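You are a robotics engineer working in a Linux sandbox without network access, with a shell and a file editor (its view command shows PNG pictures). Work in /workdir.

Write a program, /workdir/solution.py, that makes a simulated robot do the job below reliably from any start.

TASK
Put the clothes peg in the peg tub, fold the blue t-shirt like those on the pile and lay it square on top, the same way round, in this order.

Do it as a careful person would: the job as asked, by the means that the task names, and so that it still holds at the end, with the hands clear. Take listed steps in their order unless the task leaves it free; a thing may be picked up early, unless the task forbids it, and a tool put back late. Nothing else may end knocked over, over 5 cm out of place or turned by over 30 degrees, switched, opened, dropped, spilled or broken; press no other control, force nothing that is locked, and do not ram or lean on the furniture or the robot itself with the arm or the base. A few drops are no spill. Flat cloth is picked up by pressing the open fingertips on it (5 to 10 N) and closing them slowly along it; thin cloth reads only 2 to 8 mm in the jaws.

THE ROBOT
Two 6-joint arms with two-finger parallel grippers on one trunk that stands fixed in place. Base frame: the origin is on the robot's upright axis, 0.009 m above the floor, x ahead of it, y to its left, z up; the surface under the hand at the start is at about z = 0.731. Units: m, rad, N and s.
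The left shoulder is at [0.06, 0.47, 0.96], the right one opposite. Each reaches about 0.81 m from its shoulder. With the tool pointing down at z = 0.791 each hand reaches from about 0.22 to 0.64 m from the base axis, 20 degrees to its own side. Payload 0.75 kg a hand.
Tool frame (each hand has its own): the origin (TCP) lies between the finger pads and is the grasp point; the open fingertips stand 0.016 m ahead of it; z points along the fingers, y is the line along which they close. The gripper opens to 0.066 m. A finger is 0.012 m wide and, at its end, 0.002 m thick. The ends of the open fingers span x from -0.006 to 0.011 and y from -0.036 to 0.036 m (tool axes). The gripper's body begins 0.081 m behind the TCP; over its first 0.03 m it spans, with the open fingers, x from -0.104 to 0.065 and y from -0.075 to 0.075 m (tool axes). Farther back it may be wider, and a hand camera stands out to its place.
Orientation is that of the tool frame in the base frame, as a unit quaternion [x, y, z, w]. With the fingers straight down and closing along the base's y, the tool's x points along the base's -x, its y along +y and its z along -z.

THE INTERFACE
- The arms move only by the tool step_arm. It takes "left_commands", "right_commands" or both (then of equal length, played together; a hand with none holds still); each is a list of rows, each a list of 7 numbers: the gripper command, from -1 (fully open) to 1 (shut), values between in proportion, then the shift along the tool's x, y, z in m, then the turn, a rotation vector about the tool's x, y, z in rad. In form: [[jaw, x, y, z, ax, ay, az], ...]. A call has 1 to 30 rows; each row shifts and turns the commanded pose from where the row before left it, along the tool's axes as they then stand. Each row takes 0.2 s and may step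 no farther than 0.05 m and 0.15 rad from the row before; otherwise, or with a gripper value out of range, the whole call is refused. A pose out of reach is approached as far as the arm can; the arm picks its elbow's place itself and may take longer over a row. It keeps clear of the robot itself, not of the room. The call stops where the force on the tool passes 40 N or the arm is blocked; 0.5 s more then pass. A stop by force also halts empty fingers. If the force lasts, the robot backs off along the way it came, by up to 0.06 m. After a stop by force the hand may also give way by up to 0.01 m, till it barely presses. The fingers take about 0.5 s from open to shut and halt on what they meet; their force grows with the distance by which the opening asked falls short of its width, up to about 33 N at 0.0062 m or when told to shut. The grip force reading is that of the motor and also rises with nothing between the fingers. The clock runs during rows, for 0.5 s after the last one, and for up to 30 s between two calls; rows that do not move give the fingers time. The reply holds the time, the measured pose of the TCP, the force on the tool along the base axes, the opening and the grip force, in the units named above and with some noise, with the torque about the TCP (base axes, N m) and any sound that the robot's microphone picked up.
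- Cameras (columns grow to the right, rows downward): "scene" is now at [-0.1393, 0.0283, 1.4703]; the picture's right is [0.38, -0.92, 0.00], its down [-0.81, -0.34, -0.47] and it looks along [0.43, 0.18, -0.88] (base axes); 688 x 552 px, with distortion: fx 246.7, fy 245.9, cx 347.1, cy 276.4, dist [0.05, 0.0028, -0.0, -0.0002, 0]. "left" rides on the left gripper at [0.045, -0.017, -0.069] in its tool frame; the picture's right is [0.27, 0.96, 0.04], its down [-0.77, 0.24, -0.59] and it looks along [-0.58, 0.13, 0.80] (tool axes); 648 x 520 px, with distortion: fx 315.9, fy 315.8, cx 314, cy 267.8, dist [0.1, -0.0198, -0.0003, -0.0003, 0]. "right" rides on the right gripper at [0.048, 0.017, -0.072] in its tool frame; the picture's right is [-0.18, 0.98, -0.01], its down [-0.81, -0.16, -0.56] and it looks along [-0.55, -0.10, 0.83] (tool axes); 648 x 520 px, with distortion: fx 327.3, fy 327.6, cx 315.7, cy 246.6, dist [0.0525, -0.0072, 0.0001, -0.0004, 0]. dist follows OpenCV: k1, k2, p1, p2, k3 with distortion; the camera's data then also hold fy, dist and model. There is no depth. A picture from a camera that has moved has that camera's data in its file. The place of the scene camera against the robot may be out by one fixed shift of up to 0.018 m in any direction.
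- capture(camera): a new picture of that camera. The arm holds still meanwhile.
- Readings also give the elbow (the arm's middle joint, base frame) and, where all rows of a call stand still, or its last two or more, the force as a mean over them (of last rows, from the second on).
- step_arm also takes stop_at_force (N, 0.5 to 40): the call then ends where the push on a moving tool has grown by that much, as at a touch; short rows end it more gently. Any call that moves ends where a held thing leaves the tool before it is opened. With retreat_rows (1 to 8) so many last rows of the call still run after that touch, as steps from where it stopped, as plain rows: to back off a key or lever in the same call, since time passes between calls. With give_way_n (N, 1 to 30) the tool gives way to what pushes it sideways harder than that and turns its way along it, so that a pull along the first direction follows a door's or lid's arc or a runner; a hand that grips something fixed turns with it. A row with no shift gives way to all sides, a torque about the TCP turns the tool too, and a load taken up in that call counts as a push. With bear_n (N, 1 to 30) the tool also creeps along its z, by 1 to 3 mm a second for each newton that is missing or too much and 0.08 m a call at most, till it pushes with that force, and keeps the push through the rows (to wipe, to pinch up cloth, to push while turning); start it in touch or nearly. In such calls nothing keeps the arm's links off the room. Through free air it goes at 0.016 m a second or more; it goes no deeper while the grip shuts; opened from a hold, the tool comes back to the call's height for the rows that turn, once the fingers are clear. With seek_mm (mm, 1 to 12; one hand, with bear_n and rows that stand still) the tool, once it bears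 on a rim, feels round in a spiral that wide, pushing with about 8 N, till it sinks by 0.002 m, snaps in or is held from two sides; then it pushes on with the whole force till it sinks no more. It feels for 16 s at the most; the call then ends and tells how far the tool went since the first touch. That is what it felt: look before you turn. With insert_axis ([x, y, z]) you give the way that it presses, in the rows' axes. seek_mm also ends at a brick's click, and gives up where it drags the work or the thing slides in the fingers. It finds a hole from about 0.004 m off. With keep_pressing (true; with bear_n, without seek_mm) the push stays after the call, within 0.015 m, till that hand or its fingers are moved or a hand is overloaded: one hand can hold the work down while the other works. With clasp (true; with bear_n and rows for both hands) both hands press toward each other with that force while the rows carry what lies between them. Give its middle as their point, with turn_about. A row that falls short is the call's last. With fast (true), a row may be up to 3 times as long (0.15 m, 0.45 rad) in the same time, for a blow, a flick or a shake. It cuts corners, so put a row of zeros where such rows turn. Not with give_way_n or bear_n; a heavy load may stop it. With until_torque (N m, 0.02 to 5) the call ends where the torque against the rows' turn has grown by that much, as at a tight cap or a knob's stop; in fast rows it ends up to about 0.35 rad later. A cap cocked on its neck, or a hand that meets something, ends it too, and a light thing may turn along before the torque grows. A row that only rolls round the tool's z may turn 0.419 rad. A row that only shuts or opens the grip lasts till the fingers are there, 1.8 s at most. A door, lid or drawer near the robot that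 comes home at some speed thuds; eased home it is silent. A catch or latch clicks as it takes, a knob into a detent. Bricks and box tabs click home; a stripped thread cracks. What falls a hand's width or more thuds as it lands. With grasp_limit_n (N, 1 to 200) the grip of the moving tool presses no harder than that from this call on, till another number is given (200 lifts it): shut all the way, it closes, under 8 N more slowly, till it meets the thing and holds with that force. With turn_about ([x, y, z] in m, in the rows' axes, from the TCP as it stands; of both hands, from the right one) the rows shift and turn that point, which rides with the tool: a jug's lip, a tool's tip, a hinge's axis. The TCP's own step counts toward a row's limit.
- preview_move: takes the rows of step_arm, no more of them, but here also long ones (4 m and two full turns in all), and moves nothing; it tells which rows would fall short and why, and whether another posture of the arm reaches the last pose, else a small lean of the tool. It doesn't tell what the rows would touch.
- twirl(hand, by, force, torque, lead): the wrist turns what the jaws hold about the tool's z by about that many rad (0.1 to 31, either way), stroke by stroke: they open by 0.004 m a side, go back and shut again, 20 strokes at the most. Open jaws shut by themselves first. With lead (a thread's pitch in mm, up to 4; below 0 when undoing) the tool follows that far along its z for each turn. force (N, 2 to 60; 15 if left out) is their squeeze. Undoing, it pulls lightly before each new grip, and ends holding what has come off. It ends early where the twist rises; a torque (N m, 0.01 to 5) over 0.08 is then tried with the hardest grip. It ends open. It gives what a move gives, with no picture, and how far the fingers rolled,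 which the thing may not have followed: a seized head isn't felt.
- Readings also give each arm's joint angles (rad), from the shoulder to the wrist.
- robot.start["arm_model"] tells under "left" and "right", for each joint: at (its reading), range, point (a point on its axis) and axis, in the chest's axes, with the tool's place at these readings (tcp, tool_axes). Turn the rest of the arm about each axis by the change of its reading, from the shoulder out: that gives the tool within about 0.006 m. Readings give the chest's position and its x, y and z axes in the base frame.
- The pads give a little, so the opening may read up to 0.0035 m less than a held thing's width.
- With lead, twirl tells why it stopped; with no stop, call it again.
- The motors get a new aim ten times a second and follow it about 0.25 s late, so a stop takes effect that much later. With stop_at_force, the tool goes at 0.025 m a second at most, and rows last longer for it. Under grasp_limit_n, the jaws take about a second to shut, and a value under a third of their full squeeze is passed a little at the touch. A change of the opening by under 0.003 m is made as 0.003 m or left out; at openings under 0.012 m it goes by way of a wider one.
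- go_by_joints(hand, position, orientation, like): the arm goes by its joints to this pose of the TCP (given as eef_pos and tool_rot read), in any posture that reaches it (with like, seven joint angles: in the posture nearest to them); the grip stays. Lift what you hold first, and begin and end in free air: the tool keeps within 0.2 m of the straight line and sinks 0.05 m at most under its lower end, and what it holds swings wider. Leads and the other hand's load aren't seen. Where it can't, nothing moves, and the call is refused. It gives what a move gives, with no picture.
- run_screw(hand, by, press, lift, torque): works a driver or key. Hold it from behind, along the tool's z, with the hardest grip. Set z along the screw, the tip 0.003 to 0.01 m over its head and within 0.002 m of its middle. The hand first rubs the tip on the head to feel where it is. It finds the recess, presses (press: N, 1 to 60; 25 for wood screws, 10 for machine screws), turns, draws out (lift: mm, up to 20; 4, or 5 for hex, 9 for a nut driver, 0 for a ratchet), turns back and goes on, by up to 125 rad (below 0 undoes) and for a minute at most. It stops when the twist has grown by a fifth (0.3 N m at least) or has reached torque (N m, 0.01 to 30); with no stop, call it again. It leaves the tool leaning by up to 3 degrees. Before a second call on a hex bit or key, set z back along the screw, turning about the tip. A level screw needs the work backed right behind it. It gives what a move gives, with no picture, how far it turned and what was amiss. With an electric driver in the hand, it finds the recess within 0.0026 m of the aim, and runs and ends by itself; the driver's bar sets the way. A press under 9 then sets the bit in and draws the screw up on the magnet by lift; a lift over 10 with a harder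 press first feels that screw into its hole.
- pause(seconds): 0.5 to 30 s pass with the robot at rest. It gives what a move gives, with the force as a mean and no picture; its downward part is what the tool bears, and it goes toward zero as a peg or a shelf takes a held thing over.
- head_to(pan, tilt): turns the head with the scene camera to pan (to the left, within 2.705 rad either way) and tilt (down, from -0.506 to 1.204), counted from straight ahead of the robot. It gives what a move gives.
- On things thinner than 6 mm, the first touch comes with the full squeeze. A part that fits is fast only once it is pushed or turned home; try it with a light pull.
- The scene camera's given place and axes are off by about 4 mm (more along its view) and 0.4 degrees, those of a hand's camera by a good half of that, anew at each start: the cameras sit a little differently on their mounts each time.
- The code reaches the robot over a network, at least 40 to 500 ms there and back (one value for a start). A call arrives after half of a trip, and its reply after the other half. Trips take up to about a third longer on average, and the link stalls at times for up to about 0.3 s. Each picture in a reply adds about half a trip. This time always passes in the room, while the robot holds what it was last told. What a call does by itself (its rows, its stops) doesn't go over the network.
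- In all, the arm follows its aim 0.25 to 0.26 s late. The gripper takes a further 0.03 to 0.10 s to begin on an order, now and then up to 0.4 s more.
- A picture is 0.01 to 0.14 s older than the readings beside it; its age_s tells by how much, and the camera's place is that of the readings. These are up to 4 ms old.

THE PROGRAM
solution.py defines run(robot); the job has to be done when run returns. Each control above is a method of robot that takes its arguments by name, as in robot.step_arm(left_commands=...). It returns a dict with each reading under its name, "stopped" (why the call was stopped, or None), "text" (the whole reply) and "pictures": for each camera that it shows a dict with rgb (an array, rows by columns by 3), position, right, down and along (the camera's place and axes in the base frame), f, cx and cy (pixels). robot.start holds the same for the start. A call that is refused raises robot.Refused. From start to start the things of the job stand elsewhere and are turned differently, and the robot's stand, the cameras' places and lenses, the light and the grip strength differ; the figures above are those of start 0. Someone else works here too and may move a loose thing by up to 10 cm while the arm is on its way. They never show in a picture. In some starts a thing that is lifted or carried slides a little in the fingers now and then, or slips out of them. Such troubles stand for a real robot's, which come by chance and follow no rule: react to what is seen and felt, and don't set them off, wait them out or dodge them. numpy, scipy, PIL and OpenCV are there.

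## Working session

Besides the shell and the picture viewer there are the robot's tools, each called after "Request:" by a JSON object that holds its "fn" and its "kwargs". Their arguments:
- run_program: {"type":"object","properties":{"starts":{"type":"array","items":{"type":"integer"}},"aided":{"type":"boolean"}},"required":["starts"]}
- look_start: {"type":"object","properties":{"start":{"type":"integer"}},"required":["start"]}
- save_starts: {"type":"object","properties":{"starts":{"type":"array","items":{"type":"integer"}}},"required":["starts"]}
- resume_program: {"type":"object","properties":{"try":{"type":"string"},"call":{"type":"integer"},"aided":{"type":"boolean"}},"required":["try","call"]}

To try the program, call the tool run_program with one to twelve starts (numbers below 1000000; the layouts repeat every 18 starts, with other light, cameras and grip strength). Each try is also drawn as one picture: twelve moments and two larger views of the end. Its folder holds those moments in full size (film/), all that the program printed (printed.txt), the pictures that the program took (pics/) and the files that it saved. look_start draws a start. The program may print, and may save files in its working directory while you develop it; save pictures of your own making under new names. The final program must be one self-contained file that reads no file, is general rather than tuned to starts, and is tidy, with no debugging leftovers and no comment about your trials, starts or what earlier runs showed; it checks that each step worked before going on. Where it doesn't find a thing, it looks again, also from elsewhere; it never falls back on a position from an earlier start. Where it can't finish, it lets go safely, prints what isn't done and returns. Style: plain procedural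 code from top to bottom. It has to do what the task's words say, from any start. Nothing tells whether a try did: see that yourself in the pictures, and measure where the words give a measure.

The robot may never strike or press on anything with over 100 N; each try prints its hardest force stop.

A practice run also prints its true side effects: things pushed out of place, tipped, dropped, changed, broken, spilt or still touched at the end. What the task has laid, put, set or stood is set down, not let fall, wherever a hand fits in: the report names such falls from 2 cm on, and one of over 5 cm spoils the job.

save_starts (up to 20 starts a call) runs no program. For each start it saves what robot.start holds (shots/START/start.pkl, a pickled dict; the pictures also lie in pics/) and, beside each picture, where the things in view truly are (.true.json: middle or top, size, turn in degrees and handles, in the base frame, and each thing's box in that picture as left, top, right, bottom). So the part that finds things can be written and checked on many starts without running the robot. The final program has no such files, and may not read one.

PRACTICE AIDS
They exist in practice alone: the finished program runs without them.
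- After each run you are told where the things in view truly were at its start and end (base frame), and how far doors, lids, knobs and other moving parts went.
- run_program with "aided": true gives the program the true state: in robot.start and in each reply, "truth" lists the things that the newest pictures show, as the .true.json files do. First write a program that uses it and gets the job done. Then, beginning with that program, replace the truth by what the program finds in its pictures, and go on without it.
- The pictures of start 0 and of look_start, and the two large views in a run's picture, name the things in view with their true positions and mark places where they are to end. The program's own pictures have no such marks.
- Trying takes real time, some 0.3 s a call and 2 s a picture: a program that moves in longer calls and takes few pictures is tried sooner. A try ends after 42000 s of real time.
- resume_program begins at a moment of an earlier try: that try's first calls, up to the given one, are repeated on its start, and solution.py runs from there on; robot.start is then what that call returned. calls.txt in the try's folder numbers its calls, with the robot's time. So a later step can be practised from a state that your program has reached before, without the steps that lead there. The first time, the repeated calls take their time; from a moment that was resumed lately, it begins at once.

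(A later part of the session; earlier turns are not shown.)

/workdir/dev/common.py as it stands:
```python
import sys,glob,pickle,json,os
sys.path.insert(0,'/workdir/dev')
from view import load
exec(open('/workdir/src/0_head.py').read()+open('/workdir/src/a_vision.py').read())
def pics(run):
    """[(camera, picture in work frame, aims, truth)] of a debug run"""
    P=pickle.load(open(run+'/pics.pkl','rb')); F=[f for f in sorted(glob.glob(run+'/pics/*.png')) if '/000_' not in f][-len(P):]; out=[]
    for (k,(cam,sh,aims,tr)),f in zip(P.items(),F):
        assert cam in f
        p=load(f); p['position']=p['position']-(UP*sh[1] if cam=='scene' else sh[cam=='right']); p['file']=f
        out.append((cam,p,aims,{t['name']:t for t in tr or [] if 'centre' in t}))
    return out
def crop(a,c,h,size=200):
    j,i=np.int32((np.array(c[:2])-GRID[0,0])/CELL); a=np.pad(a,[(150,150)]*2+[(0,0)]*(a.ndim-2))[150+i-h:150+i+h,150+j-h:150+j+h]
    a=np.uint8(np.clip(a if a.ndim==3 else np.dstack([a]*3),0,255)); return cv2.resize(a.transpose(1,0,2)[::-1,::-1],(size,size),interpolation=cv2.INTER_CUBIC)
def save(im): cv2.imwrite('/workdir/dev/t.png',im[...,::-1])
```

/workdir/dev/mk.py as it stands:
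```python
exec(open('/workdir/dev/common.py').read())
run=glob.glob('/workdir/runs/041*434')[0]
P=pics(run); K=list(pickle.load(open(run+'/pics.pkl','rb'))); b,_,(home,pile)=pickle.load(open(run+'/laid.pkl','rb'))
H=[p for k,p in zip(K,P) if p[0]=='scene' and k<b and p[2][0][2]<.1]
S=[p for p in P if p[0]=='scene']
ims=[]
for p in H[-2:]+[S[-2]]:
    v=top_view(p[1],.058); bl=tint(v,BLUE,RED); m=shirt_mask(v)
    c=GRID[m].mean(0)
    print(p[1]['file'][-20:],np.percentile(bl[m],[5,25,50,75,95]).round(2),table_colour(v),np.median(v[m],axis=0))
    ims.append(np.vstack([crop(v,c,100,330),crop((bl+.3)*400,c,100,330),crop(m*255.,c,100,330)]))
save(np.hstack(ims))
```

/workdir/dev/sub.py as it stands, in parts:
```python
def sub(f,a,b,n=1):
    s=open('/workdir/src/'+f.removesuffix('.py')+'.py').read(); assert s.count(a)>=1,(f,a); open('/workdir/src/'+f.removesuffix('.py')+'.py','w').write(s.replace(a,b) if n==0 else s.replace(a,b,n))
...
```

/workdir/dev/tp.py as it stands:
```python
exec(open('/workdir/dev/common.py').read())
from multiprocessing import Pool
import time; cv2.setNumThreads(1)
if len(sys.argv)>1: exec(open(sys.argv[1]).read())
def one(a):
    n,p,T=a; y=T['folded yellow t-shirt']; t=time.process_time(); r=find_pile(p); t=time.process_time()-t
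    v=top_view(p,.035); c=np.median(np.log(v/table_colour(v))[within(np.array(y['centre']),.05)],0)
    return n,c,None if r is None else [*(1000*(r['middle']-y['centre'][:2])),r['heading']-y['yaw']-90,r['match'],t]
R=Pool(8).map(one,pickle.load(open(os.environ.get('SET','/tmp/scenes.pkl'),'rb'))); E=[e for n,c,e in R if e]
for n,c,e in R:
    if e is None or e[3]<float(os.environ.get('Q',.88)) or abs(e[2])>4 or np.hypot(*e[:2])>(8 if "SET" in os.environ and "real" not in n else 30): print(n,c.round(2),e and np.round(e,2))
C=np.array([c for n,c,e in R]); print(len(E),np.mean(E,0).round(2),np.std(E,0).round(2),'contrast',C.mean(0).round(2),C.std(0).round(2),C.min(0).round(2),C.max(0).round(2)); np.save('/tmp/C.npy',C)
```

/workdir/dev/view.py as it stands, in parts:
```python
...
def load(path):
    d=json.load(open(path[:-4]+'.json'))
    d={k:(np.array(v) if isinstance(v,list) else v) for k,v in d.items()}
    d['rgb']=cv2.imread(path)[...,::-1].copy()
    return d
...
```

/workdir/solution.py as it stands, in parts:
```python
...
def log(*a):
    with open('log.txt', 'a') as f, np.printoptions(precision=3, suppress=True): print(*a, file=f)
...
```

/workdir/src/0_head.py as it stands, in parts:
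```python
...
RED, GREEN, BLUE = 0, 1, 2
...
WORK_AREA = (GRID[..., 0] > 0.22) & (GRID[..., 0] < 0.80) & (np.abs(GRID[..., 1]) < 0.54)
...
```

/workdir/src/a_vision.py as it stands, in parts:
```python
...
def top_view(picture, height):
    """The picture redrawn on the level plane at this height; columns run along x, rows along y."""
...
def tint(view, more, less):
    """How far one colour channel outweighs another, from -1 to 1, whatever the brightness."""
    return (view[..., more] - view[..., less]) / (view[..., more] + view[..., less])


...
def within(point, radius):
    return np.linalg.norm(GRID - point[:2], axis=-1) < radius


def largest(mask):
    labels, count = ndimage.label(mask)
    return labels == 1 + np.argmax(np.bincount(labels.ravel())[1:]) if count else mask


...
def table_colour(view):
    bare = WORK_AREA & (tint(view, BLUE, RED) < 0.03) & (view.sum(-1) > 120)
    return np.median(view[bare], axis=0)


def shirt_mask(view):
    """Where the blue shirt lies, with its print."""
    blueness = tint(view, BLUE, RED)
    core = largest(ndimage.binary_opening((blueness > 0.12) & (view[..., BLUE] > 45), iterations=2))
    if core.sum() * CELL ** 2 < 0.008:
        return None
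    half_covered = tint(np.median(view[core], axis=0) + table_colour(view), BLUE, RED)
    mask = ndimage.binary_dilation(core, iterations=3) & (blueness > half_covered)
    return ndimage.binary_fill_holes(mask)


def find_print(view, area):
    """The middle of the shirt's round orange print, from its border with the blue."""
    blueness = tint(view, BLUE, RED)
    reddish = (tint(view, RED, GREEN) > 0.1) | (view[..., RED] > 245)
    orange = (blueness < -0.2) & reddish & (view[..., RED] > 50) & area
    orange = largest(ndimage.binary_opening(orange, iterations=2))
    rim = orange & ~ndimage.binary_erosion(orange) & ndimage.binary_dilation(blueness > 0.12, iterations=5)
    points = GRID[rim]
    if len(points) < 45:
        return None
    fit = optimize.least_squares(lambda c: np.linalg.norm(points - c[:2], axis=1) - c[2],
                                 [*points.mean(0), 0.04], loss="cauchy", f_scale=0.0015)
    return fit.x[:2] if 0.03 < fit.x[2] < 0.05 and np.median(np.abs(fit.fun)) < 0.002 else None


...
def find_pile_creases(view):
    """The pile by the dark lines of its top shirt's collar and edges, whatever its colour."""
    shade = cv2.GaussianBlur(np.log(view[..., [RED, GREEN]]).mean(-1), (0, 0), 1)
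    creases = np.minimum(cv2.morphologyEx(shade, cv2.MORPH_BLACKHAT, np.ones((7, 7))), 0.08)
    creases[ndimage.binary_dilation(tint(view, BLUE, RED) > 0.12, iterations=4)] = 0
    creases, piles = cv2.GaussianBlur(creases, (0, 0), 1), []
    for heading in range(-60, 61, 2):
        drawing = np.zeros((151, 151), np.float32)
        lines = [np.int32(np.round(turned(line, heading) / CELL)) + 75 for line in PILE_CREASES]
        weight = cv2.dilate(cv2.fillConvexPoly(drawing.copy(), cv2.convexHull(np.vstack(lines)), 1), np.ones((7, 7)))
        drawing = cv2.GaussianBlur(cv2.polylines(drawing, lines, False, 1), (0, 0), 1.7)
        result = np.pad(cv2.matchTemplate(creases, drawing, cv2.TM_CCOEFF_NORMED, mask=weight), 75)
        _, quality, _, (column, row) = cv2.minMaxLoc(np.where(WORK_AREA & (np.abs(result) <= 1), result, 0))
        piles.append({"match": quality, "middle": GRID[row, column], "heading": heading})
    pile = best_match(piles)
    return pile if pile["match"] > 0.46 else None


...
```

View /workdir/dev/t.png

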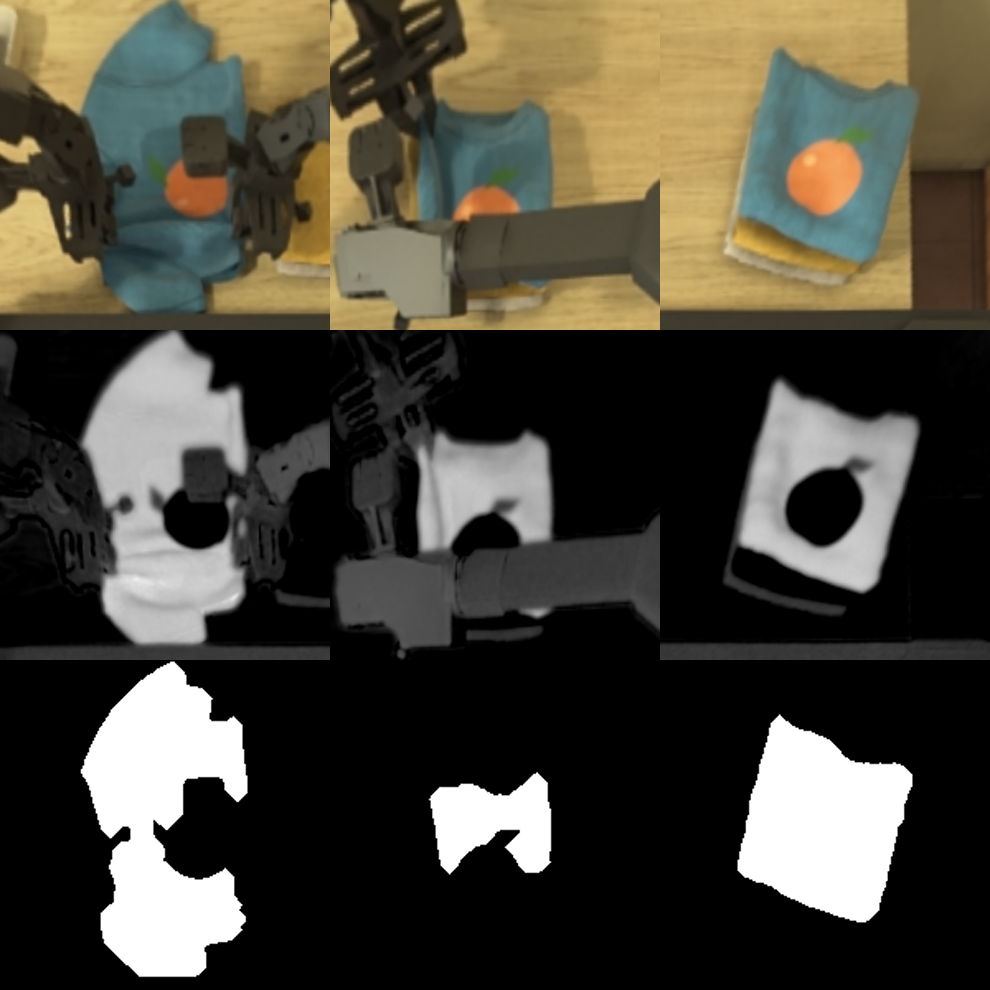

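```bash
cd /workdir && cat src/z_debug.py | head -120
```

```text
import os, pickle, time, traceback
START = int(os.getcwd().split('start')[-1]); DBG = {'calls': 0}
mm = lambda a: np.round(np.array(a, float) * 1000).astype(int).tolist()
def log(*a):
    with open('log.txt', 'a') as f, np.printoptions(precision=3, suppress=True): print(*a, file=f)
def show(tag, arms, *extra):
    for a in arms:
        aim = into_reach(a, a['aim'])
        log('%3d %-6s t%3.0f %s' % (DBG['calls'], tag, a['reply']['time_s'], a['side'][0]), mm(fingertips(a)), 'e', mm(fingertips(a) - a['aim'][:3]), 'ln%.0f' % np.linalg.norm(aim[4:]), 'Fz', reading(a, 'ft_force')[2], 'mx%.2f' % tool_pose(a)[1].inv().apply(reading(a, 'moment'))[0], 'w %.1f' % (1000 * reading(a, 'gripper_width')), *extra)
def note(arms, r):
    for l in r['text'].split('\n'):
        if not l.startswith(('left_', 'right_', 'chest', 'head', 'time_s', 'left joints', 'right joints', 'stops so far')):
            log('    !', DBG['calls'], l.replace('out of reach, approached as far as the arm can', 'short')); show('!', arms)
def mark(arms, name, data):
    pickle.dump((DBG['last_move'], [{k: v for k, v in a.items() if k not in ('robot', 'reply')} for a in arms], data), open(name + '.pkl', 'wb'))
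    log('mark', name, DBG['last_move'], 't', arms[0]['reply']['time_s'], 'wall', round(time.time() - DBG['t0']))
    if name == globals().get('STOP'): raise SystemExit
def peek(arms):
    DBG['truth'], old = {}, DBG['truth']; look(arms); T = DBG['truth']; DBG['truth'] = {**old, **T}
    log('PEEK', *[(n[7], mm(T[n]['centre']), T[n]['yaw'] + 90, T[n].get('tilt')) for n in ('folded yellow t-shirt', 'folded white t-shirt') if n in T])
def hang(arms):
    look(arms); t = DBG.get('truth', {}).get('blue t-shirt')
    if t:
        a, b = [fingertips(a) + a['shift'] for a in arms]; c, h = (a + b) / 2, heading_of(a - b) - 90
        f = lambda q: mm(np.concatenate([turned((np.array(q) - c)[..., :2], -h), (np.array(q) - c)[..., 2:]], -1))
        log('HANG', f(t['corners']), 'own', f(t['own_corners']))
def piles(pile):
    T = DBG.get('truth', {}); y, w = T.get('folded yellow t-shirt'), T.get('folded white t-shirt')
    log('PILE seen', mm(pile['middle']), pile['heading'], *(('true', mm(y['centre'][:2]), y['yaw'] + 90, 'white', mm(np.subtract(w['centre'], y['centre'])[:2]), w['yaw'] - y['yaw']) if y and w else ()))
def verdict(arms, tag):
    look(arms); T = DBG.get('truth', {}); t, p = T.get('blue t-shirt'), T.get('folded yellow t-shirt')
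    if t and p:
        f = lambda q: mm(turned(np.array(q)[..., :2] - p['centre'][:2], -p['yaw'] - 90))
        log('TRUE', tag, f(t['corners']), 'neck', f(t['neck']), 'own', f(t['own_corners']), 'top', mm(t['top_z'] - p['foot_top_z'][1]))
def side_views(arms, pile):
    if not globals().get('SIDE', True): return
    for a, (al, ac), yaw in zip(arms, ((0.0, 0.17), (0.0, -0.17)), (-90, 90)):
        p = pose(on_pile(pile, (al, ac)), 0.1, pile['heading'] + yaw, 38)
        move([a], [raised(p, .08), p], opening=WIDE); capture(a); rise([a], .08); park([a])
class Spy:
    def __init__(s, r): s.r, s.start, s.Refused = r, r.start, r.Refused
    def __getattr__(s, n):
        def f(**k):
            r = getattr(s.r, n)(**k); DBG['calls'] += 1
            if n == 'step_arm': DBG['last_move'] = DBG['calls']
            if n == 'capture':
                DBG.setdefault('truth', {}).update({t['name']: t for t in r.get('truth', []) if 'centre' in t})
                DBG.setdefault('pics', {})[DBG['calls']] = (k['camera'], [a['shift'].copy() for a in DBG['arms']], [a['aim'].copy() for a in DBG['arms']], r.get('truth'))
                pickle.dump(DBG['pics'], open('pics.pkl', 'wb'))
            return r
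        return f
real_run, real_new_arm = run, new_arm
def new_arm(robot, side):
    DBG.setdefault('arms', []).append(real_new_arm(robot, side)); return DBG['arms'][-1]
def run(robot):
    DBG['t0'] = time.time(); robot = Spy(robot)
    globals().update(VARIANTS.get(START, {})); log('variant', VARIANTS.get(START))
    try:
        if STATE:
            DBG['calls'], arms, data = pickle.loads(STATE); DBG['arms'] = arms
            for a in arms: a.update(robot=robot, reply=robot.start)
            resumed(arms, data)
        else:
            real_run(robot)
    except SystemExit: pass
    except Exception: log('CRASH', traceback.format_exc()[-700:])
    log('end wall', round(time.time() - DBG['t0']))
    if globals().get('TURN_AWAY', True):
        robot.capture(camera='scene'); robot.head_to(pan=2.5, tilt=0); robot.capture(camera='scene')
```

```bash
cd /workdir && cat > dev/bl.py <<'EOF'
exec(open('/workdir/dev/common.py').read())
R=[]
for n,p,T in pickle.load(open('/tmp/scenes.pkl','rb')):
    v=top_view(p,.003); bl=tint(v,BLUE,RED); m=shirt_mask(v)
    if m is None: print('none',n); continue
    inner=ndimage.binary_erosion(m&(bl>0.0),iterations=4)
    peak=cv2.blur(bl*(v[...,BLUE]>45),(15,15))[WORK_AREA].max()
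    out=WORK_AREA&~ndimage.binary_dilation(m,iterations=6)&(v[...,BLUE]>45)
    tub=T.get('peg tub'); vt=top_view(p,.04); t=np.percentile(tint(vt,BLUE,RED)[within(np.array(tub['centre']),.04)],[50,95]) if tub else [np.nan]*2
    R.append((int(str(n).split('/')[-1]) if str(n).split('/')[-1].isdigit() else -1,*np.percentile(bl[inner],[3,50,97]),peak,tint(table_colour(v),BLUE,RED),*t))
R=np.array(R); np.set_printoptions(precision=2,suppress=True,linewidth=150)
print('n p3 p50 p97 peak table tub50 tub95'); R=R[np.argsort(R[:,2])]; print(R[:10]); print(R[-6:]); print(np.nanmean(R,0),np.nanstd(R,0))
print('tub max'); print(R[np.argsort(-np.nan_to_num(R[:,6]))[:8]])
d=R[:,2]-R[:,6]; print('shirt-tub',np.nanpercentile(d,[0,2,50,100]),'p50-p3',np.percentile(R[:,2]-R[:,1],[0,50,98,100]),'peak-p50',np.percentile(R[:,4]-R[:,2],[0,50,98,100]))
EOF
python3 dev/bl.py
```

```text
n p3 p50 p97 peak table tub50 tub95
[[434.     0.16   0.18   0.19   0.2   -0.34  -0.2   -0.18]
 [341.     0.17   0.2    0.31   0.36  -0.    -0.01   0.  ]
 [307.     0.18   0.21   0.23   0.23  -0.34  -0.21  -0.19]
 [223.     0.19   0.21   0.23   0.23  -0.39  -0.11  -0.09]
 [414.     0.21   0.23   0.25   0.25  -0.3   -0.13  -0.11]
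 [347.     0.21   0.23   0.25   0.25  -0.24    nan    nan]
 [417.     0.21   0.23   0.26   0.28  -0.33  -0.12  -0.11]
 [323.     0.21   0.24   0.26   0.28  -0.23  -0.11  -0.1 ]
 [407.     0.21   0.24   0.26   0.26  -0.36  -0.16  -0.12]
 [403.     0.21   0.24   0.26   0.26  -0.33  -0.18  -0.17]]
[[186.     0.37   0.4    0.44   0.45  -0.27  -0.03   0.01]
 [391.     0.36   0.4    0.46   0.46  -0.28  -0.06  -0.05]
 [375.     0.37   0.41   0.46   0.46  -0.21    nan    nan]
 [289.     0.38   0.42   0.44   0.45  -0.27  -0.06  -0.04]
 [236.     0.38   0.42   0.45   0.45  -0.33   0.01   0.06]
 [373.     0.39   0.43   0.46   0.46  -0.2    0.01   0.04]]
[327.72   0.28   0.31   0.34   0.35  -0.3   -0.11  -0.07] [76.37  0.04  0.05  0.05  0.05  0.07  0.04  0.04]
tub max
[[236.     0.38   0.42   0.45   0.45  -0.33   0.01   0.06]
 [373.     0.39   0.43   0.46   0.46  -0.2    0.01   0.04]
 [347.     0.21   0.23   0.25   0.25  -0.24    nan    nan]
 [429.     0.21   0.25   0.27   0.28  -0.32    nan    nan]
 [221.     0.25   0.27   0.3    0.3   -0.27    nan    nan]
 [419.     0.26   0.29   0.32   0.32  -0.27    nan    nan]
 [437.     0.23   0.26   0.29   0.29  -0.35    nan    nan]
 [401.     0.24   0.27   0.29   0.3   -0.29    nan    nan]]
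shirt-tub [0.21 0.33 0.42 0.5 ] p50-p3 [0.02 0.03 0.05 0.05] peak-p50 [0.01 0.03 0.08 0.16]
```

```bash
cd /workdir && cat src/b_motion.py src/c_peg.py
```

```text
# ---------------------------------------------------------------- moving
# A pose is [x, y, z, yaw, lean_x, lean_y]: the middle of the fingertips as the scene camera places it, with z
# counted from the table, then the hand's turn about the vertical and the lean of its fingers in degrees.

def pose(point, height, yaw=0.0, lean=0.0):
    return np.array([point[0], point[1], height, yaw, *(lean * direction(yaw))])


def raised(aim, by):
    return aim + [0, 0, by, 0, 0, 0]


def rotation_of(aim):
    lean = Rotation.from_rotvec(np.radians([aim[5], -aim[4], 0]))
    return lean * Rotation.from_rotvec(np.radians([0, 0, aim[3]])) * FINGERS_DOWN


def from_shoulder(arm, point):
    return point[:2] + arm["shift"][:2] - arm["shoulder"][:2]


def wrist_of(arm, aims):
    """The wrist's place, counted from the shoulder."""
    lean = np.radians(aims[..., 4:])
    angle = np.linalg.norm(lean, axis=-1, keepdims=True)
    fingers = np.concatenate([lean * np.sinc(angle / np.pi), -np.cos(angle)], axis=-1)
    return aims[..., :3] + arm["shift"] - HAND * fingers - arm["shoulder"]


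def joint_angles(wrist):
    """The arm's swing, the upper arm's pitch from the vertical and the elbow's bend."""
    span = np.linalg.norm(wrist, axis=-1)
    at_shoulder = np.arccos(np.clip((UPPER_ARM ** 2 + span ** 2 - FOREARM ** 2) / (2 * UPPER_ARM * span), -1, 1))
    at_elbow = np.arccos(np.clip((UPPER_ARM ** 2 + FOREARM ** 2 - span ** 2) / (2 * UPPER_ARM * FOREARM), -1, 1))
    swing = np.arctan2(wrist[..., 1], wrist[..., 0])
    return np.stack([swing, np.arccos(wrist[..., 2] / span) - at_shoulder, np.pi - at_elbow], axis=-1)


def reachable(arm, aims):
    wrist = wrist_of(arm, aims)
    return (np.linalg.norm(wrist, axis=-1) < MOST_STRETCH) & (joint_angles(wrist)[..., 1] < MOST_SHOULDER_PITCH)


def into_reach(arm, aim):
    """The pose, leaning away from the shoulder as far as the reach demands, and drawn in if that is not enough."""
    outward = direction(heading_of(from_shoulder(arm, aim)))
    options = aim + np.outer(np.arange(0, 85, 0.5), [0, 0, 0, 0, *outward])
    for _ in range(100):
        if reachable(arm, options).any():
            return options[np.argmax(reachable(arm, options))]
        options[:, :2] -= 0.003 * outward
        if _ == 2: log("    ! drawn in", arm["side"], aim.round(3))  #DBG
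    return aim


def command_for(arm, aim):
    """The TCP pose to ask for, so that the soft joints come to rest at this pose and press as wanted."""
    aim = into_reach(arm, aim)
    rotation, tip, wrist = rotation_of(aim), aim[:3] + arm["shift"] - arm["shoulder"], wrist_of(arm, aim)
    angles = joint_angles(wrist)
    arm["slack"] = np.clip(arm["slack"] + (angles - arm.get("angles", angles)) / 0.008, -1, 1)
    arm["angles"] = angles
    outward = np.array([np.cos(angles[0]), np.sin(angles[0]), 0])
    sideways = np.cross(UP, outward)
    elbow = UPPER_ARM * (np.sin(angles[1]) * outward + np.cos(angles[1]) * UP)
    upper_lever, fore_lever = elbow @ outward, (wrist - elbow) @ outward
    extra = JOINT_FRICTION * arm["slack"] - [0, 0.048 * upper_lever + 0.04 * fore_lever, 0.048 * fore_lever]
    extra += arm["push"] * np.array([0, tip @ outward / 265, (tip - elbow) @ outward / 227])
    position = tip - rotation.apply(UP * FINGERTIP)
    for pivot, vector in ((wrist, np.cross(UP, tip - wrist) * arm["push"] / 100), (elbow, sideways * extra[2]),
                          (0, sideways * extra[1] + UP * extra[0])):
        turn = Rotation.from_rotvec(vector)
        position, rotation = pivot + turn.apply(position - pivot), turn * rotation
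    return position + arm["shoulder"], rotation


def reading(arm, name):
    return np.array(arm["reply"][f"{arm['side']}_{name}"])


def tool_pose(arm):
    return reading(arm, "eef_pos"), Rotation.from_quat(reading(arm, "tool_rot"))


def fingertips(arm):
    position, rotation = tool_pose(arm)
    return position + rotation.apply(UP * FINGERTIP) - arm["shift"]


def holds(arm):
    return arm["opening"] == 0 and reading(arm, "gripper_width") > EMPTY


def new_arm(robot, side):
    sign = 1 if side == "left" else -1
    arm = {"robot": robot, "side": side, "sign": sign, "shoulder": np.array([0.06, 0.47 * sign, 0.96]),
           "reply": robot.start, "opening": WIDE, "slack": 0, "push": 0,
           "shift": UP * ROUGH_TABLE_HEIGHT, "floor": 0.001, "twist": 0}
    arm["aim"] = np.append(fingertips(arm), [0, 0, 0])
    arm["command"] = command_for(arm, arm["aim"])[0], FINGERS_DOWN
    return arm


def rows_to(arms, aims):
    """The rows, as many for each hand, that take the commanded poses on to these aims."""
    goals = [command_for(arm, aim) for arm, aim in zip(arms, aims)]
    shifts = [goal[0] - arm["command"][0] for arm, goal in zip(arms, goals)]
    turns = [(arm["command"][1].inv() * goal[1]).as_rotvec() for arm, goal in zip(arms, goals)]
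    count = 1 + int(max(np.linalg.norm(shifts, axis=1).max() / 0.0495, np.linalg.norm(turns, axis=1).max() / 0.149))
    rows = []
    for arm, goal, shift, turn in zip(arms, goals, shifts, turns):
        axes = arm["command"][1] * Rotation.from_rotvec(np.outer(np.arange(count) / count, turn))
        jaw = float(np.clip(1 - 2 * arm["opening"] / WIDE, -1, 1))
        rows.append([[jaw, *step, *(turn / count).tolist()] for step in axes.inv().apply(shift / count).tolist()])
        arm["command"] = goal
    return list(zip(*rows))


def move(arms, path, step=0.04, opening=None, **guard):
    """Takes the hands along a path with a pose for each in every entry; tells whether the guard let them finish."""
    aims, last = [], np.array([arm["aim"] for arm in arms])
    for goal in np.reshape(path, (-1, len(arms), 6)):
        change = goal - last
        count = max(np.linalg.norm(change[:, :3], axis=1).max() / step, np.linalg.norm(change[:, 3:], axis=1).max() / 7)
        aims += list(np.linspace(last, goal, int(count) + 2)[1:])
        last = goal
    for arm in arms:
        arm["opening"] = arm["opening"] if opening is None else opening
    done, setbacks = 0, 0
    while done < len(aims):
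        rows, reached = [], []
        while done < len(aims) and len(rows) < 24:
            new_rows = rows_to(arms, aims[done])
            done += 1
            rows, reached = rows + new_rows, reached + [done] * len(new_rows)
        commands = {f"{arm['side']}_commands": [row[k] for row in rows[:30]] for k, arm in enumerate(arms)}
        reply = arms[0]["robot"].step_arm(**commands, **guard)
        cut_short = re.search(r"(stopped in|out of reach.*?) row (\d+)", reply["text"])
        if cut_short:
            done, setbacks = reached[max(0, min(int(cut_short[2]), len(rows)) - 1)], setbacks + 1
        for arm, aim in zip(arms, aims[done - 1]):
            arm["reply"], arm["aim"] = reply, aim
            if reply["stopped"]:
                arm["command"] = tool_pose(arm)
            elif cut_short or len(rows) > 30:
                arm["command"] = command_for(arm, aim)
                trim(arm, 1.0)
        note(arms, reply)  #DBG
        if guard and reply["stopped"]:
            return False
        if setbacks > 6 or re.search("force on the tool passed|was blocked", reply["text"]):
            raise RuntimeError("an arm could not go its way")
    return True


def trim(arm, turn_share=0.3):
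    """Makes the next move good for what the hand now lacks of its aim."""
    aim = into_reach(arm, arm["aim"])
    turn = Rotation.from_rotvec((tool_pose(arm)[1] * rotation_of(aim).inv()).as_rotvec() * turn_share)
    arm["command"] = arm["command"][0] + fingertips(arm) - aim[:3], turn * arm["command"][1]


def set_jaws(arms, opening):
    move(arms, [arm["aim"] for arm in arms], opening=opening)


def descend(arm, aim, opening=None):
    """Comes down on a pose, making good the hand's error just before it."""
    move([arm], [raised(aim, 0.03), raised(aim, 0.016)], opening=opening)
    trim(arm)
    move([arm], aim, step=0.01)


def rise(arms, by):
    for arm in arms:
        arm["push"] = 0
    move(arms, [raised(arm["aim"], by) for arm in arms])


def press(arms, force):
    """Lowers the hovering hands, and rolls them, until both fingertips of each share about this force."""
    for arm in arms:
        free_force, free_moment = np.clip(reading(arm, "ft_force")[2], -1, 3), reading(arm, "moment")
        trim(arm)
        arm["push"], yaw, gain, roll = 0.7 * force, arm["aim"][3], 1.2, 0
        move([arm], raised(arm["aim"], 0.008 - arm["aim"][2]), step=0.01)
        trace = []  #DBG
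        for _ in range(16):
            load = reading(arm, "ft_force")[2] - free_force
            uneven = (reading(arm, "moment") - free_moment)[:2] @ direction(yaw) / (max(load, 8) * arm["opening"] / 2)
            gain *= 0.5 if roll * uneven < 0 else 1
            roll = gain * np.sign(uneven) if load > 3 and abs(uneven) > 0.45 else 0
            sink = 0.003 if load < 0.4 * force else 0.0015 if load < 0.8 * force else 0
            if load > 3: trace.append("%.0f/%.1f" % (load, uneven))  #DBG
            if not roll and not sink:
                break
            move([arm], arm["aim"] + [0, 0, -sink, 0, *(roll * direction(yaw + 90))])
        show("press", [arm], *trace)  #DBG
        if load < 0.4 * force:
            raise RuntimeError("the fingers did not find the table")


def park(arms):
    """Takes the hands up and out of the scene camera's view."""
    homes = [pose((0.36, 0.51 * arm["sign"]), 0.25) for arm in arms]
    ways = [0.75 * arm["aim"] + 0.25 * home for arm, home in zip(arms, homes)]
    move(arms, [[raised(way, max(0, 0.2 - way[2])) for way in ways], homes], step=0.047)


def set_down(arms):
    """Lowers whatever the hands hold until it rests, lets go and clears the hands."""
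    for arm in arms:
        arm["push"], arm["aim"] = 0, np.append(fingertips(arm), arm["aim"][3:])
    laden = [arm for arm in arms if holds(arm)]
    for arm in arms:
        if not holds(arm):
            rise([arm], max(0, 0.15 - arm["aim"][2]))
            park([arm])
    if laden:
        move(laden, [raised(arm["aim"], 0.012 - arm["aim"][2]) for arm in laden], stop_at_force=10)
        set_jaws(laden, 0.04)
        rise(laden, 0.12)
        park(laden)


def capture(arm):
    """A picture from the hand's camera, placed in the frame of the poses."""
    picture = arm["robot"].capture(camera=arm["side"])["pictures"][arm["side"]]
    return {**picture, "position": picture["position"] - arm["shift"]}


def look(arms):
    """A picture from the scene camera, placed in the frame of the poses."""
    picture = arms[0]["robot"].capture(camera="scene")["pictures"]["scene"]
    return {**picture, "position": picture["position"] - UP * arms[1]["shift"]}


def seek(arms, name, finder, close_by=False):
    """What the finder makes of a scene picture; failing that, of other views, and of close ones from the hands."""
    found = finder(look(arms))
    for pan, tilt in ((0.35, 1.1), (-0.35, 0.8)):
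        if found is None:
            log("    ! looking again for", name)  #DBG
            park(arms)
            arms[0]["robot"].head_to(pan=pan, tilt=tilt)
            found = finder(look(arms))
            arms[0]["robot"].head_to(**HEAD_POSE)
    for arm in arms:
        if found is None and close_by:
            for side in np.arange(0.42, 0.05, -0.08):
                move([arm], pose((0.5, side * arm["sign"]), 0.2, -90 * arm["sign"]))
                found = finder(capture(arm))
                if found is not None:
                    break
            log("    ! by hand", side, found)  #DBG
            park([arm])
    if found is None:
        raise RuntimeError(f"the {name} was not found")
    return found


def calibrate(arm, arms):
    """Ties the hand's readings to the table by a touch, and to the scene camera by the shirt's print."""
    for _ in range(3):
        scene = look(arms)
        view = top_view(scene, CLOTH)
        mask = shirt_mask(view)
        if mask is None:
            mask = seek(arms, "blue t-shirt", lambda picture: shirt_mask(top_view(picture, CLOTH)))
        spot = find_print(view, mask)
        hover = pose(GRID[mask].mean(0) if spot is None else spot, 0.028, -50 * arm["sign"], 10)
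        move([arm], [raised(hover, 0.1), hover], opening=WIDE)
        close_up = capture(arm)
        press([arm], 6)
        error = UP * (fingertips(arm) - 0.002)
        arm["shift"], arm["aim"] = arm["shift"] + error, raised(arm["aim"], -error[2])
        rise([arm], 0.08)
        area = within(hover, 0.08)
        by_scene = find_print(top_view(scene, CLOTH + error[2] * (arm is arms[1])), area)
        by_hand = find_print(top_view(close_up, CLOTH + error[2]), area)
        log("cal", arm["side"], arm["shift"][2].round(4), by_scene, by_hand)  #DBG
        if by_scene is not None and by_hand is not None and np.linalg.norm(by_hand - by_scene) < 0.035:
            arm["shift"][:2] += by_hand - by_scene
            arm["aim"] = arm["aim"] - [*(by_hand - by_scene), 0, 0, 0, 0]
            return
        park([arm])


# ---------------------------------------------------------------- the peg

def peg_pose(arm, middle, heading, height):
    """A pose across the peg, leaning along it no more than the reach demands."""
    bearing = heading_of(from_shoulder(arm, middle))
    yaw = bearing + (heading - bearing + 90) % 180 - 90
    options = np.array([pose(middle, height, yaw, lean) for lean in range(36)])
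    return options[np.argmax(reachable(arm, options))]


def holds_peg(arm):
    return 0.006 < reading(arm, "gripper_width") < 0.035


def pick_peg(arm, peg, ground):
    """Takes the peg from a surface of this height, by the hand's own camera; tells whether it is held."""
    move([arm], peg_pose(arm, peg["middle"], peg["heading"], 0.11), opening=WIDE)
    for _ in range(4):
        hover = peg_pose(arm, peg["middle"], peg["heading"], 0.045)
        move([arm], hover)
        peg = find_peg(top_view(capture(arm), ground + 0.012), within(hover, 0.14))
        log("peg", arm["side"], hover.round(3), peg)  #DBG
        if peg is None:
            break
        if np.linalg.norm(peg["middle"] - hover[:2]) < 0.012:
            grasp = peg_pose(arm, peg["middle"], peg["heading"], ground + PEG_GRIP_HEIGHT)
            descend(arm, grasp, opening=0.05)
            set_jaws([arm], 0)
            show("peg", [arm])  #DBG
            if holds_peg(arm):
                rise([arm], 0.07)
            if holds_peg(arm):
                return True
            if holds(arm):
                move([arm], grasp)
            set_jaws([arm], 0.05)
            break
    rise([arm], 0.07)
    return False


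def hand_over_peg(arm, view):
    """Sets the peg down crosswise on a plain spot that both hands reach."""
    room = ndimage.minimum_filter(ndimage.distance_transform_edt(tint(view, BLUE, RED) > 0.12), size=(37, 1)) * CELL
    merit = np.minimum(room, 0.025) - 0.3 * np.linalg.norm(GRID - SHARED_SPOT, axis=-1)
    spot = GRID.reshape(-1, 2)[np.argmax(merit)]
    aim = pose(spot, CLOTH + PEG_GRIP_HEIGHT, -90 * arm["sign"], np.linalg.norm(arm["aim"][4:]))
    move([arm], raised(aim, 0.07))
    descend(arm, aim)
    set_jaws([arm], 0.04)
    rise([arm], 0.05)


def fetch_peg(arms, area):
    """Gets the peg into the left hand, by way of the right one where it lies too far off."""
    left, right = arms
    for _ in range(7):
        peg = seek(arms, "clothes peg", lambda picture: find_peg(top_view(picture, 0.012), area, 0.38), close_by=True)
        view = top_view(look(arms), CLOTH)
        cloth = shirt_mask(view)
        from_left, from_right = (np.linalg.norm(from_shoulder(arm, peg["middle"])) for arm in arms)
        arm = left if from_left < max(PEG_REACH, from_right) else right
        if pick_peg(arm, peg, 0 if cloth is None else CLOTH * sample(cloth, [peg["middle"]])[0]):
            if arm is left:
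                rise([left], 0.07)
                return
            hand_over_peg(right, view)
        park([arm])
    raise RuntimeError("the peg could not be picked up")


def lower_into_tub(arms, tub, offset):
    """Lays the peg that the left hand holds on the floor of the tub, which that hand sees shifted by this offset."""
    left = arms[0]
    for _ in range(6):
        aim = peg_pose(left, tub["middle"] + offset, tub["heading"], PEG_GRIP_HEIGHT + 0.004)
        move([left], raised(aim, 0.145))
        tub = find_tub(look(arms)) or tub
        log("tub", left["aim"], tub["middle"], offset)  #DBG
        if not holds(left):
            return
        if np.linalg.norm(tub["middle"] + offset - aim[:2]) > 0.006:
            continue
        move([left], [raised(aim, 0.145), raised(aim, TUB_HEIGHT + 0.012)])
        trim(left)
        free = reading(left, "ft_force")[2]
        move([left], raised(aim, TUB_HEIGHT - 0.016), step=0.01)
        show("rim", [left], free)  #DBG
        if reading(left, "ft_force")[2] - free < 4:
            move([left], aim, step=0.012)
            show("in tub", [left])  #DBG
            set_jaws([left], reading(left, "gripper_width") + 0.014)
            rise([left], 0.06)
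            return
        rise([left], 0.1)
    raise RuntimeError("the peg could not be lowered into the tub")


def look_into_tub(arms, tub):
    """The tub, how far from there the left hand's camera sees it, and whether the peg lies in it."""
    left = arms[0]
    hover = peg_pose(left, tub["middle"], tub["heading"], 0.09)
    move([left], [raised(hover, 0.07), hover - [*(0.022 * direction(hover[3])), 0, 0, 0, 0]], opening=WIDE)
    picture = capture(left)
    rise([left], 0.07)
    park([left])
    tub = seek(arms, "peg tub", find_tub, close_by=True)
    close_up = find_tub(picture, within(hover, 0.06), 0)
    if close_up is None or np.linalg.norm(close_up["middle"] - tub["middle"]) > 0.025:
        close_up = tub
    peg = find_peg(top_view(picture, 0.015), within(hover, 0.06))
    log("inside", peg and mm(peg["middle"] - close_up["middle"]), mm(close_up["middle"] - tub["middle"]))  #DBG
    inside = peg is not None and np.abs(turned(peg["middle"] - close_up["middle"], -tub["heading"])).max() < 0.032
    return tub, close_up["middle"] - tub["middle"], inside


def put_peg_in_tub(arms):
    tub, offset, inside = look_into_tub(arms, seek(arms, "peg tub", find_tub, close_by=True))
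    for _ in range(4):
        fetch_peg(arms, WORK_AREA & ~within(tub["middle"], 0.05))
        lower_into_tub(arms, tub, offset)
        tub, offset, inside = look_into_tub(arms, {"middle": arms[0]["aim"][:2], "heading": arms[0]["aim"][3]})
        if inside:
            return
    raise RuntimeError("the peg could not be put in the tub")
```

```bash
cd /workdir && rm -rf src_041 && cp -r src src_041 && python3 - <<'EOF'
exec(open('/workdir/dev/sub.py').read())
sub('a_vision.py','''def shirt_mask(view):
    """Where the blue shirt lies, with its print."""
    blueness = tint(view, BLUE, RED)
    core = largest(ndimage.binary_opening((blueness > 0.12) & (view[..., BLUE] > 45), iterations=2))
''','''def plain_blue(view):
    """Where the view is blue, by a measure that is milder in light which makes the bluest patch look dull."""
    blueness = tint(view, BLUE, RED)
    bluest = cv2.erode(cv2.blur(blueness * (view[..., BLUE] > 45), (3, 3)), np.ones((15, 15))).max()
    return blueness > np.clip(bluest - 0.17, 0.04, 0.12)


def shirt_mask(view):
    """Where the blue shirt lies, with its print."""
    blueness = tint(view, BLUE, RED)
    core = largest(ndimage.binary_opening(plain_blue(view) & (view[..., BLUE] > 45), iterations=2))
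''')
sub('a_vision.py','ndimage.binary_dilation(blueness > 0.12, iterations=5)','ndimage.binary_dilation(plain_blue(view), iterations=5)')
sub('a_vision.py','ndimage.binary_dilation(tint(view, BLUE, RED) > 0.12, iterations=4)','ndimage.binary_dilation(plain_blue(view), iterations=4)')
sub('c_peg.py','distance_transform_edt(tint(view, BLUE, RED) > 0.12)','distance_transform_edt(plain_blue(view))')
EOF
cat > dev/cmp.py <<'EOF'
exec(open('/workdir/dev/common.py').read())
O={}; exec(open('/workdir/src_041/0_head.py').read()+open('/workdir/src_041/a_vision.py').read(),O)
def cmp(tag,p,h):
    v=top_view(p,h); a,b=O['shirt_mask'](v),shirt_mask(v)
    bl=tint(v,BLUE,RED); pk=cv2.erode(cv2.blur(bl*(v[...,BLUE]>45),(3,3)),np.ones((15,15))).max()
    if a is None or b is None:
        if (a is None)!=(b is None): print(tag,'none',a is None,b is None,round(pk,2))
        return
    if (a^b).sum()>40: print(tag,round(float(pk),2),a.sum(),'+',(b&~a).sum(),'-',(a&~b).sum())
for n,p,T in pickle.load(open('/tmp/scenes.pkl','rb')): cmp(n,p,.003)
for run in sorted(glob.glob('/workdir/runs/04[01]*')):
    for cam,p,aims,T in pics(run)[:-1]:
        if cam=='scene': cmp(run[-12:]+p['file'][-14:-10],p,.03)
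EOF
python3 dev/cmp.py 2>&1 | tail -70 | column -c 200
```

```text
bash: column: command not found
```

```bash
cd /workdir && python3 dev/cmp.py > /tmp/cmp.txt 2>&1; wc -l /tmp/cmp.txt; head -70 /tmp/cmp.txt | paste - - -
```

```text
26 /tmp/cmp.txt
223 0.22 39356 + 176 - 0	235 0.26 35453 + 142 - 0	245 0.27 37110 + 80 - 0
266 0.27 37866 + 88 - 0	284 0.28 35706 + 48 - 0	307 0.22 36087 + 335 - 0
332 0.27 35941 + 42 - 0	347 0.24 34779 + 42 - 0	355 0.26 37804 + 103 - 0
381 0.28 34044 + 41 - 0	384 0.27 39905 + 68 - 0	403 0.25 39544 + 167 - 0
407 0.25 36568 + 49 - 0	408 0.25 38357 + 118 - 0	414 0.24 37538 + 223 - 0
417 0.25 35117 + 154 - 0	429 0.26 38023 + 117 - 0	434 0.19 39688 + 376 - 0
435 0.26 35433 + 132 - 0	438 0.27 40112 + 73 - 0	Traceback (most recent call last):
  File "/workdir/dev/cmp.py", line 12, in <module>	    for cam,p,aims,T in pics(run)[:-1]:	                        ~~~~^^^^^
  File "<string>", line 7, in pics	FileNotFoundError: [Errno 2] No such file or directory: '/workdir/runs/040_start380/pics.pkl'	
```

```bash
cd /workdir && sed -i "s#04\[01\]\*#041*#; /scenes.pkl/d" dev/cmp.py && python3 dev/cmp.py > /tmp/cmp.txt 2>&1; wc -l /tmp/cmp.txt; head -90 /tmp/cmp.txt | sed 's/041_start//' | paste - - - -; python3 dev/mk.py | cut -c1-100
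```

```text
68 /tmp/cmp.txt
429/003 0.26 34731 + 127 - 0	429/016 0.27 35222 + 81 - 0	429/030 0.26 35232 + 87 - 0	429/036 0.26 35225 + 98 - 0
429/037 0.26 35231 + 88 - 0	429/038 0.26 35241 + 76 - 0	429/055 0.26 35157 + 88 - 0	429/056 0.27 35165 + 81 - 0
429/068 0.27 35170 + 87 - 0	429/080 0.26 35119 + 99 - 0	429/081 0.26 35137 + 85 - 0	429/082 0.26 35126 + 89 - 0
429/096 0.28 27911 + 132 - 0	429/138 0.28 18892 + 41 - 0	429/166 0.25 5553 + 213 - 0	429/170 0.25 10679 + 90 - 0
429/181 0.26 11048 + 65 - 0	429/182 0.26 11044 + 71 - 0	429/192 0.26 11051 + 69 - 0	429/215 0.25 9676 + 198 - 0
429/219 0.26 10970 + 51 - 0	429/242 0.26 8813 + 166 - 0	429/246 0.26 11042 + 53 - 0	429/269 0.27 5971 + 222 - 0
429/273 0.27 11126 + 55 - 0	429/274 0.27 11121 + 48 - 0	429/275 0.27 11127 + 57 - 0	434/003 0.19 36387 + 275 - 0
434/015 0.19 36586 + 309 - 0	434/026 0.19 36549 + 329 - 0	434/032 0.19 36554 + 326 - 0	434/033 0.19 36538 + 320 - 0
434/034 0.19 36545 + 331 - 0	434/051 0.19 36545 + 318 - 0	434/052 0.19 36547 + 327 - 0	434/064 0.19 36513 + 285 - 0
434/076 0.19 36554 + 338 - 0	434/077 0.19 36557 + 321 - 0	434/078 0.19 36551 + 331 - 0	434/093 0.21 28708 + 946 - 0
434/103 0.2 18661 + 354 - 0	434/108 0.2 18653 + 355 - 0	434/112 0.2 18644 + 380 - 0	434/137 0.2 18661 + 328 - 0
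434/141 0.2 18656 + 368 - 0	434/159 0.2 18667 + 332 - 0	434/163 0.2 18647 + 365 - 0	434/164 0.2 18666 + 359 - 0
434/173 0.21 12499 + 604 - 0	434/184 0.18 3187 + 1659 - 0	434/202 0.17 9078 + 615 - 0	434/212 0.19 9466 + 631 - 0
434/213 0.19 9478 + 620 - 0	434/223 0.19 9476 + 618 - 0	434/246 0.19 8159 + 722 - 0	434/250 0.19 9478 + 649 - 0
434/257 0.19 8465 + 719 - 0	434/261 0.19 9416 + 694 - 0	434/278 0.19 8555 + 747 - 0	434/282 0.19 9450 + 741 - 0
434/283 0.19 9449 + 746 - 0	434/284 0.19 9440 + 750 - 0	437/184 0.25 5336 + 99 - 0	437/200 0.26 10165 + 43 - 0
437/233 0.25 9194 + 107 - 0	437/259 0.26 9358 + 64 - 0	437/286 0.26 8432 + 63 - 0	443/257 0.21 3491 + 93 - 0
4/pics/173_scene.png [-0.06  0.14  0.17  0.19  0.21] [194.3235  163.91124  97.42385] [ 74.3528  102.
4/pics/184_scene.png [-0.07  0.08  0.13  0.16  0.19] [182.9183   154.43236   93.566574] [72.465454 9
4/pics/284_scene.png [-0.49 -0.01  0.13  0.17  0.2 ] [196.6996  165.87392  99.36147] [ 93.656235 127
```

View /workdir/dev/t.png

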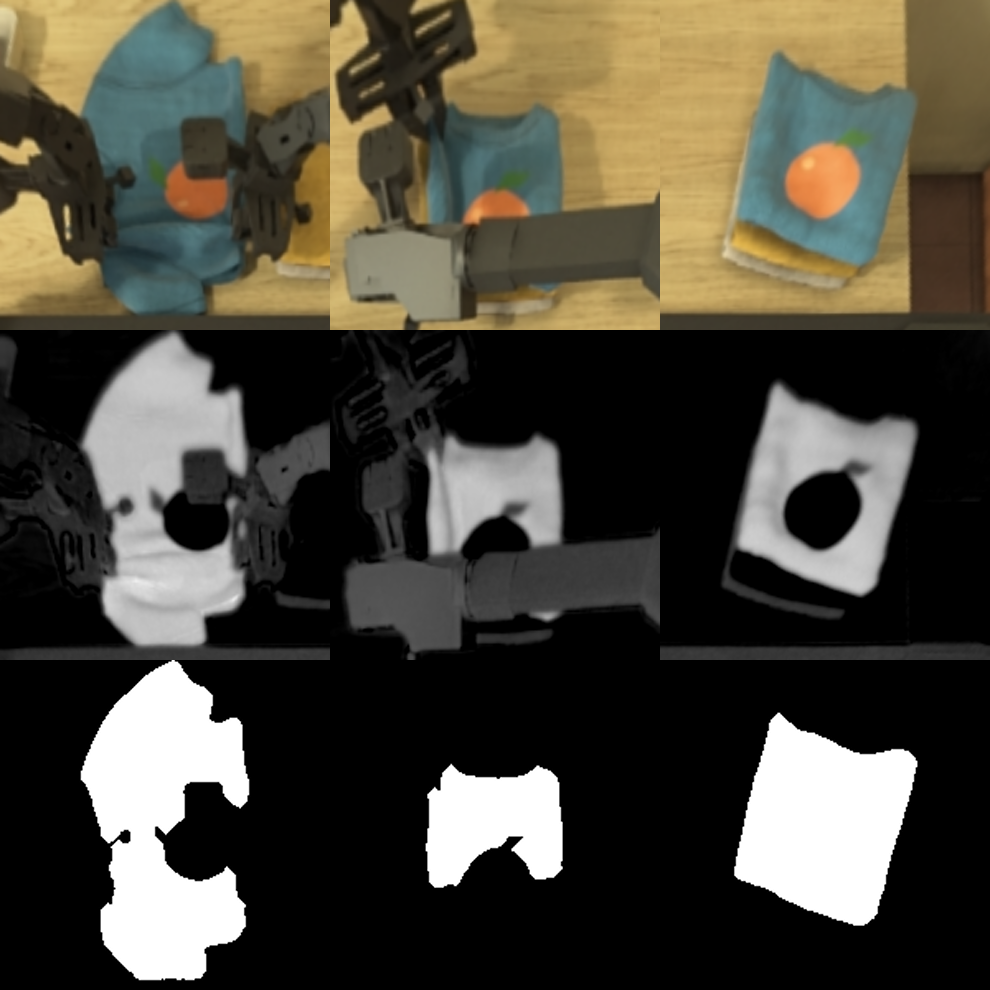

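```bash
cd /workdir && cat > dev/cmp2.py <<'EOF'
exec(open('/workdir/dev/common.py').read())
O={}; exec(open('/workdir/src_041/0_head.py').read()+open('/workdir/src_041/a_vision.py').read(),O)
n=0; pk=[]
for run in sorted(glob.glob('/workdir/runs/03[3-8]*')+glob.glob('/workdir/runs/041*')):
    if not os.path.exists(run+'/peg.pkl'): continue
    try: P=pics(run)
    except Exception as e: continue
    for cam,p,aims,T in P[:4]:
        v=top_view(p,.003); area=WORK_AREA if cam=='scene' else within(aims[cam=='right'],.08)
        if cam=='scene': area=shirt_mask(v)
        a,b=O['find_print'](v,area),find_print(v,area); n+=1
        if a is None or b is None or np.linalg.norm(a-b)>.001: print(run[-12:],cam,a,b)
print(n)
EOF
python3 dev/cmp2.py | tail; python3 dev/tp.py | tail -8 | cut -c1-170; python3 dev/fe.py 041 | head -8; python3 dev/b.py final; wc -l solution.py; grep -c "DBG\|log(\"" solution.py
```

```text
320
381 [ 0.06  0.09 -0.14] [-15.     8.     0.     0.63   2.4 ]
392 [ 0.12  0.05 -0.3 ] [-9.    4.    0.    0.64  2.44]
405 [-0.05 -0.02 -0.44] [-9.    0.    0.    0.69  2.46]
423 [ 0.09  0.1  -0.17] [-9.   10.    0.    0.64  2.46]
435 [ 0.04  0.05 -0.25] [-9.    0.    0.    0.61  2.45]
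436 [-0.14 -0.24 -0.19] [-7.   -2.    0.    0.75  2.46]
438 [ 0.08 -0.02 -0.36] [-8.   -3.    0.    0.61  2.19]
178 [-10.68   3.2    0.53   0.92   1.26] [5.93 5.03 0.62 0.1  0.46] contrast [ 0.03  0.05 -0.52] [0.11 0.11 0.24] [-0.29 -0.24 -1.28] [0.32 0.33 0.07]
041_start380 [ 100  106 -116  100 -124   -9  368  -96    0]
041_start429 [ 114  113 -111  105 -113    0  356  -92   -8]
041_start434 [ 104  120  -93  120 -102    9  378 -100    2]
041_start436 [  97  105 -108   96 -116   -6  384  -94    4]
041_start437 [ 108  111 -102  102 -103    4  374  -84    0]
041_start443 [ 111  110 -102  103 -107    2  354  -84  -13]
041_start446 [ 109  118 -102  114 -104    7  374  -86   -3]
041_start447 [ 107  110 -111  102 -114   -2  348 -106  -10]
unused [] long [] lines 994
994 solution.py
0
```

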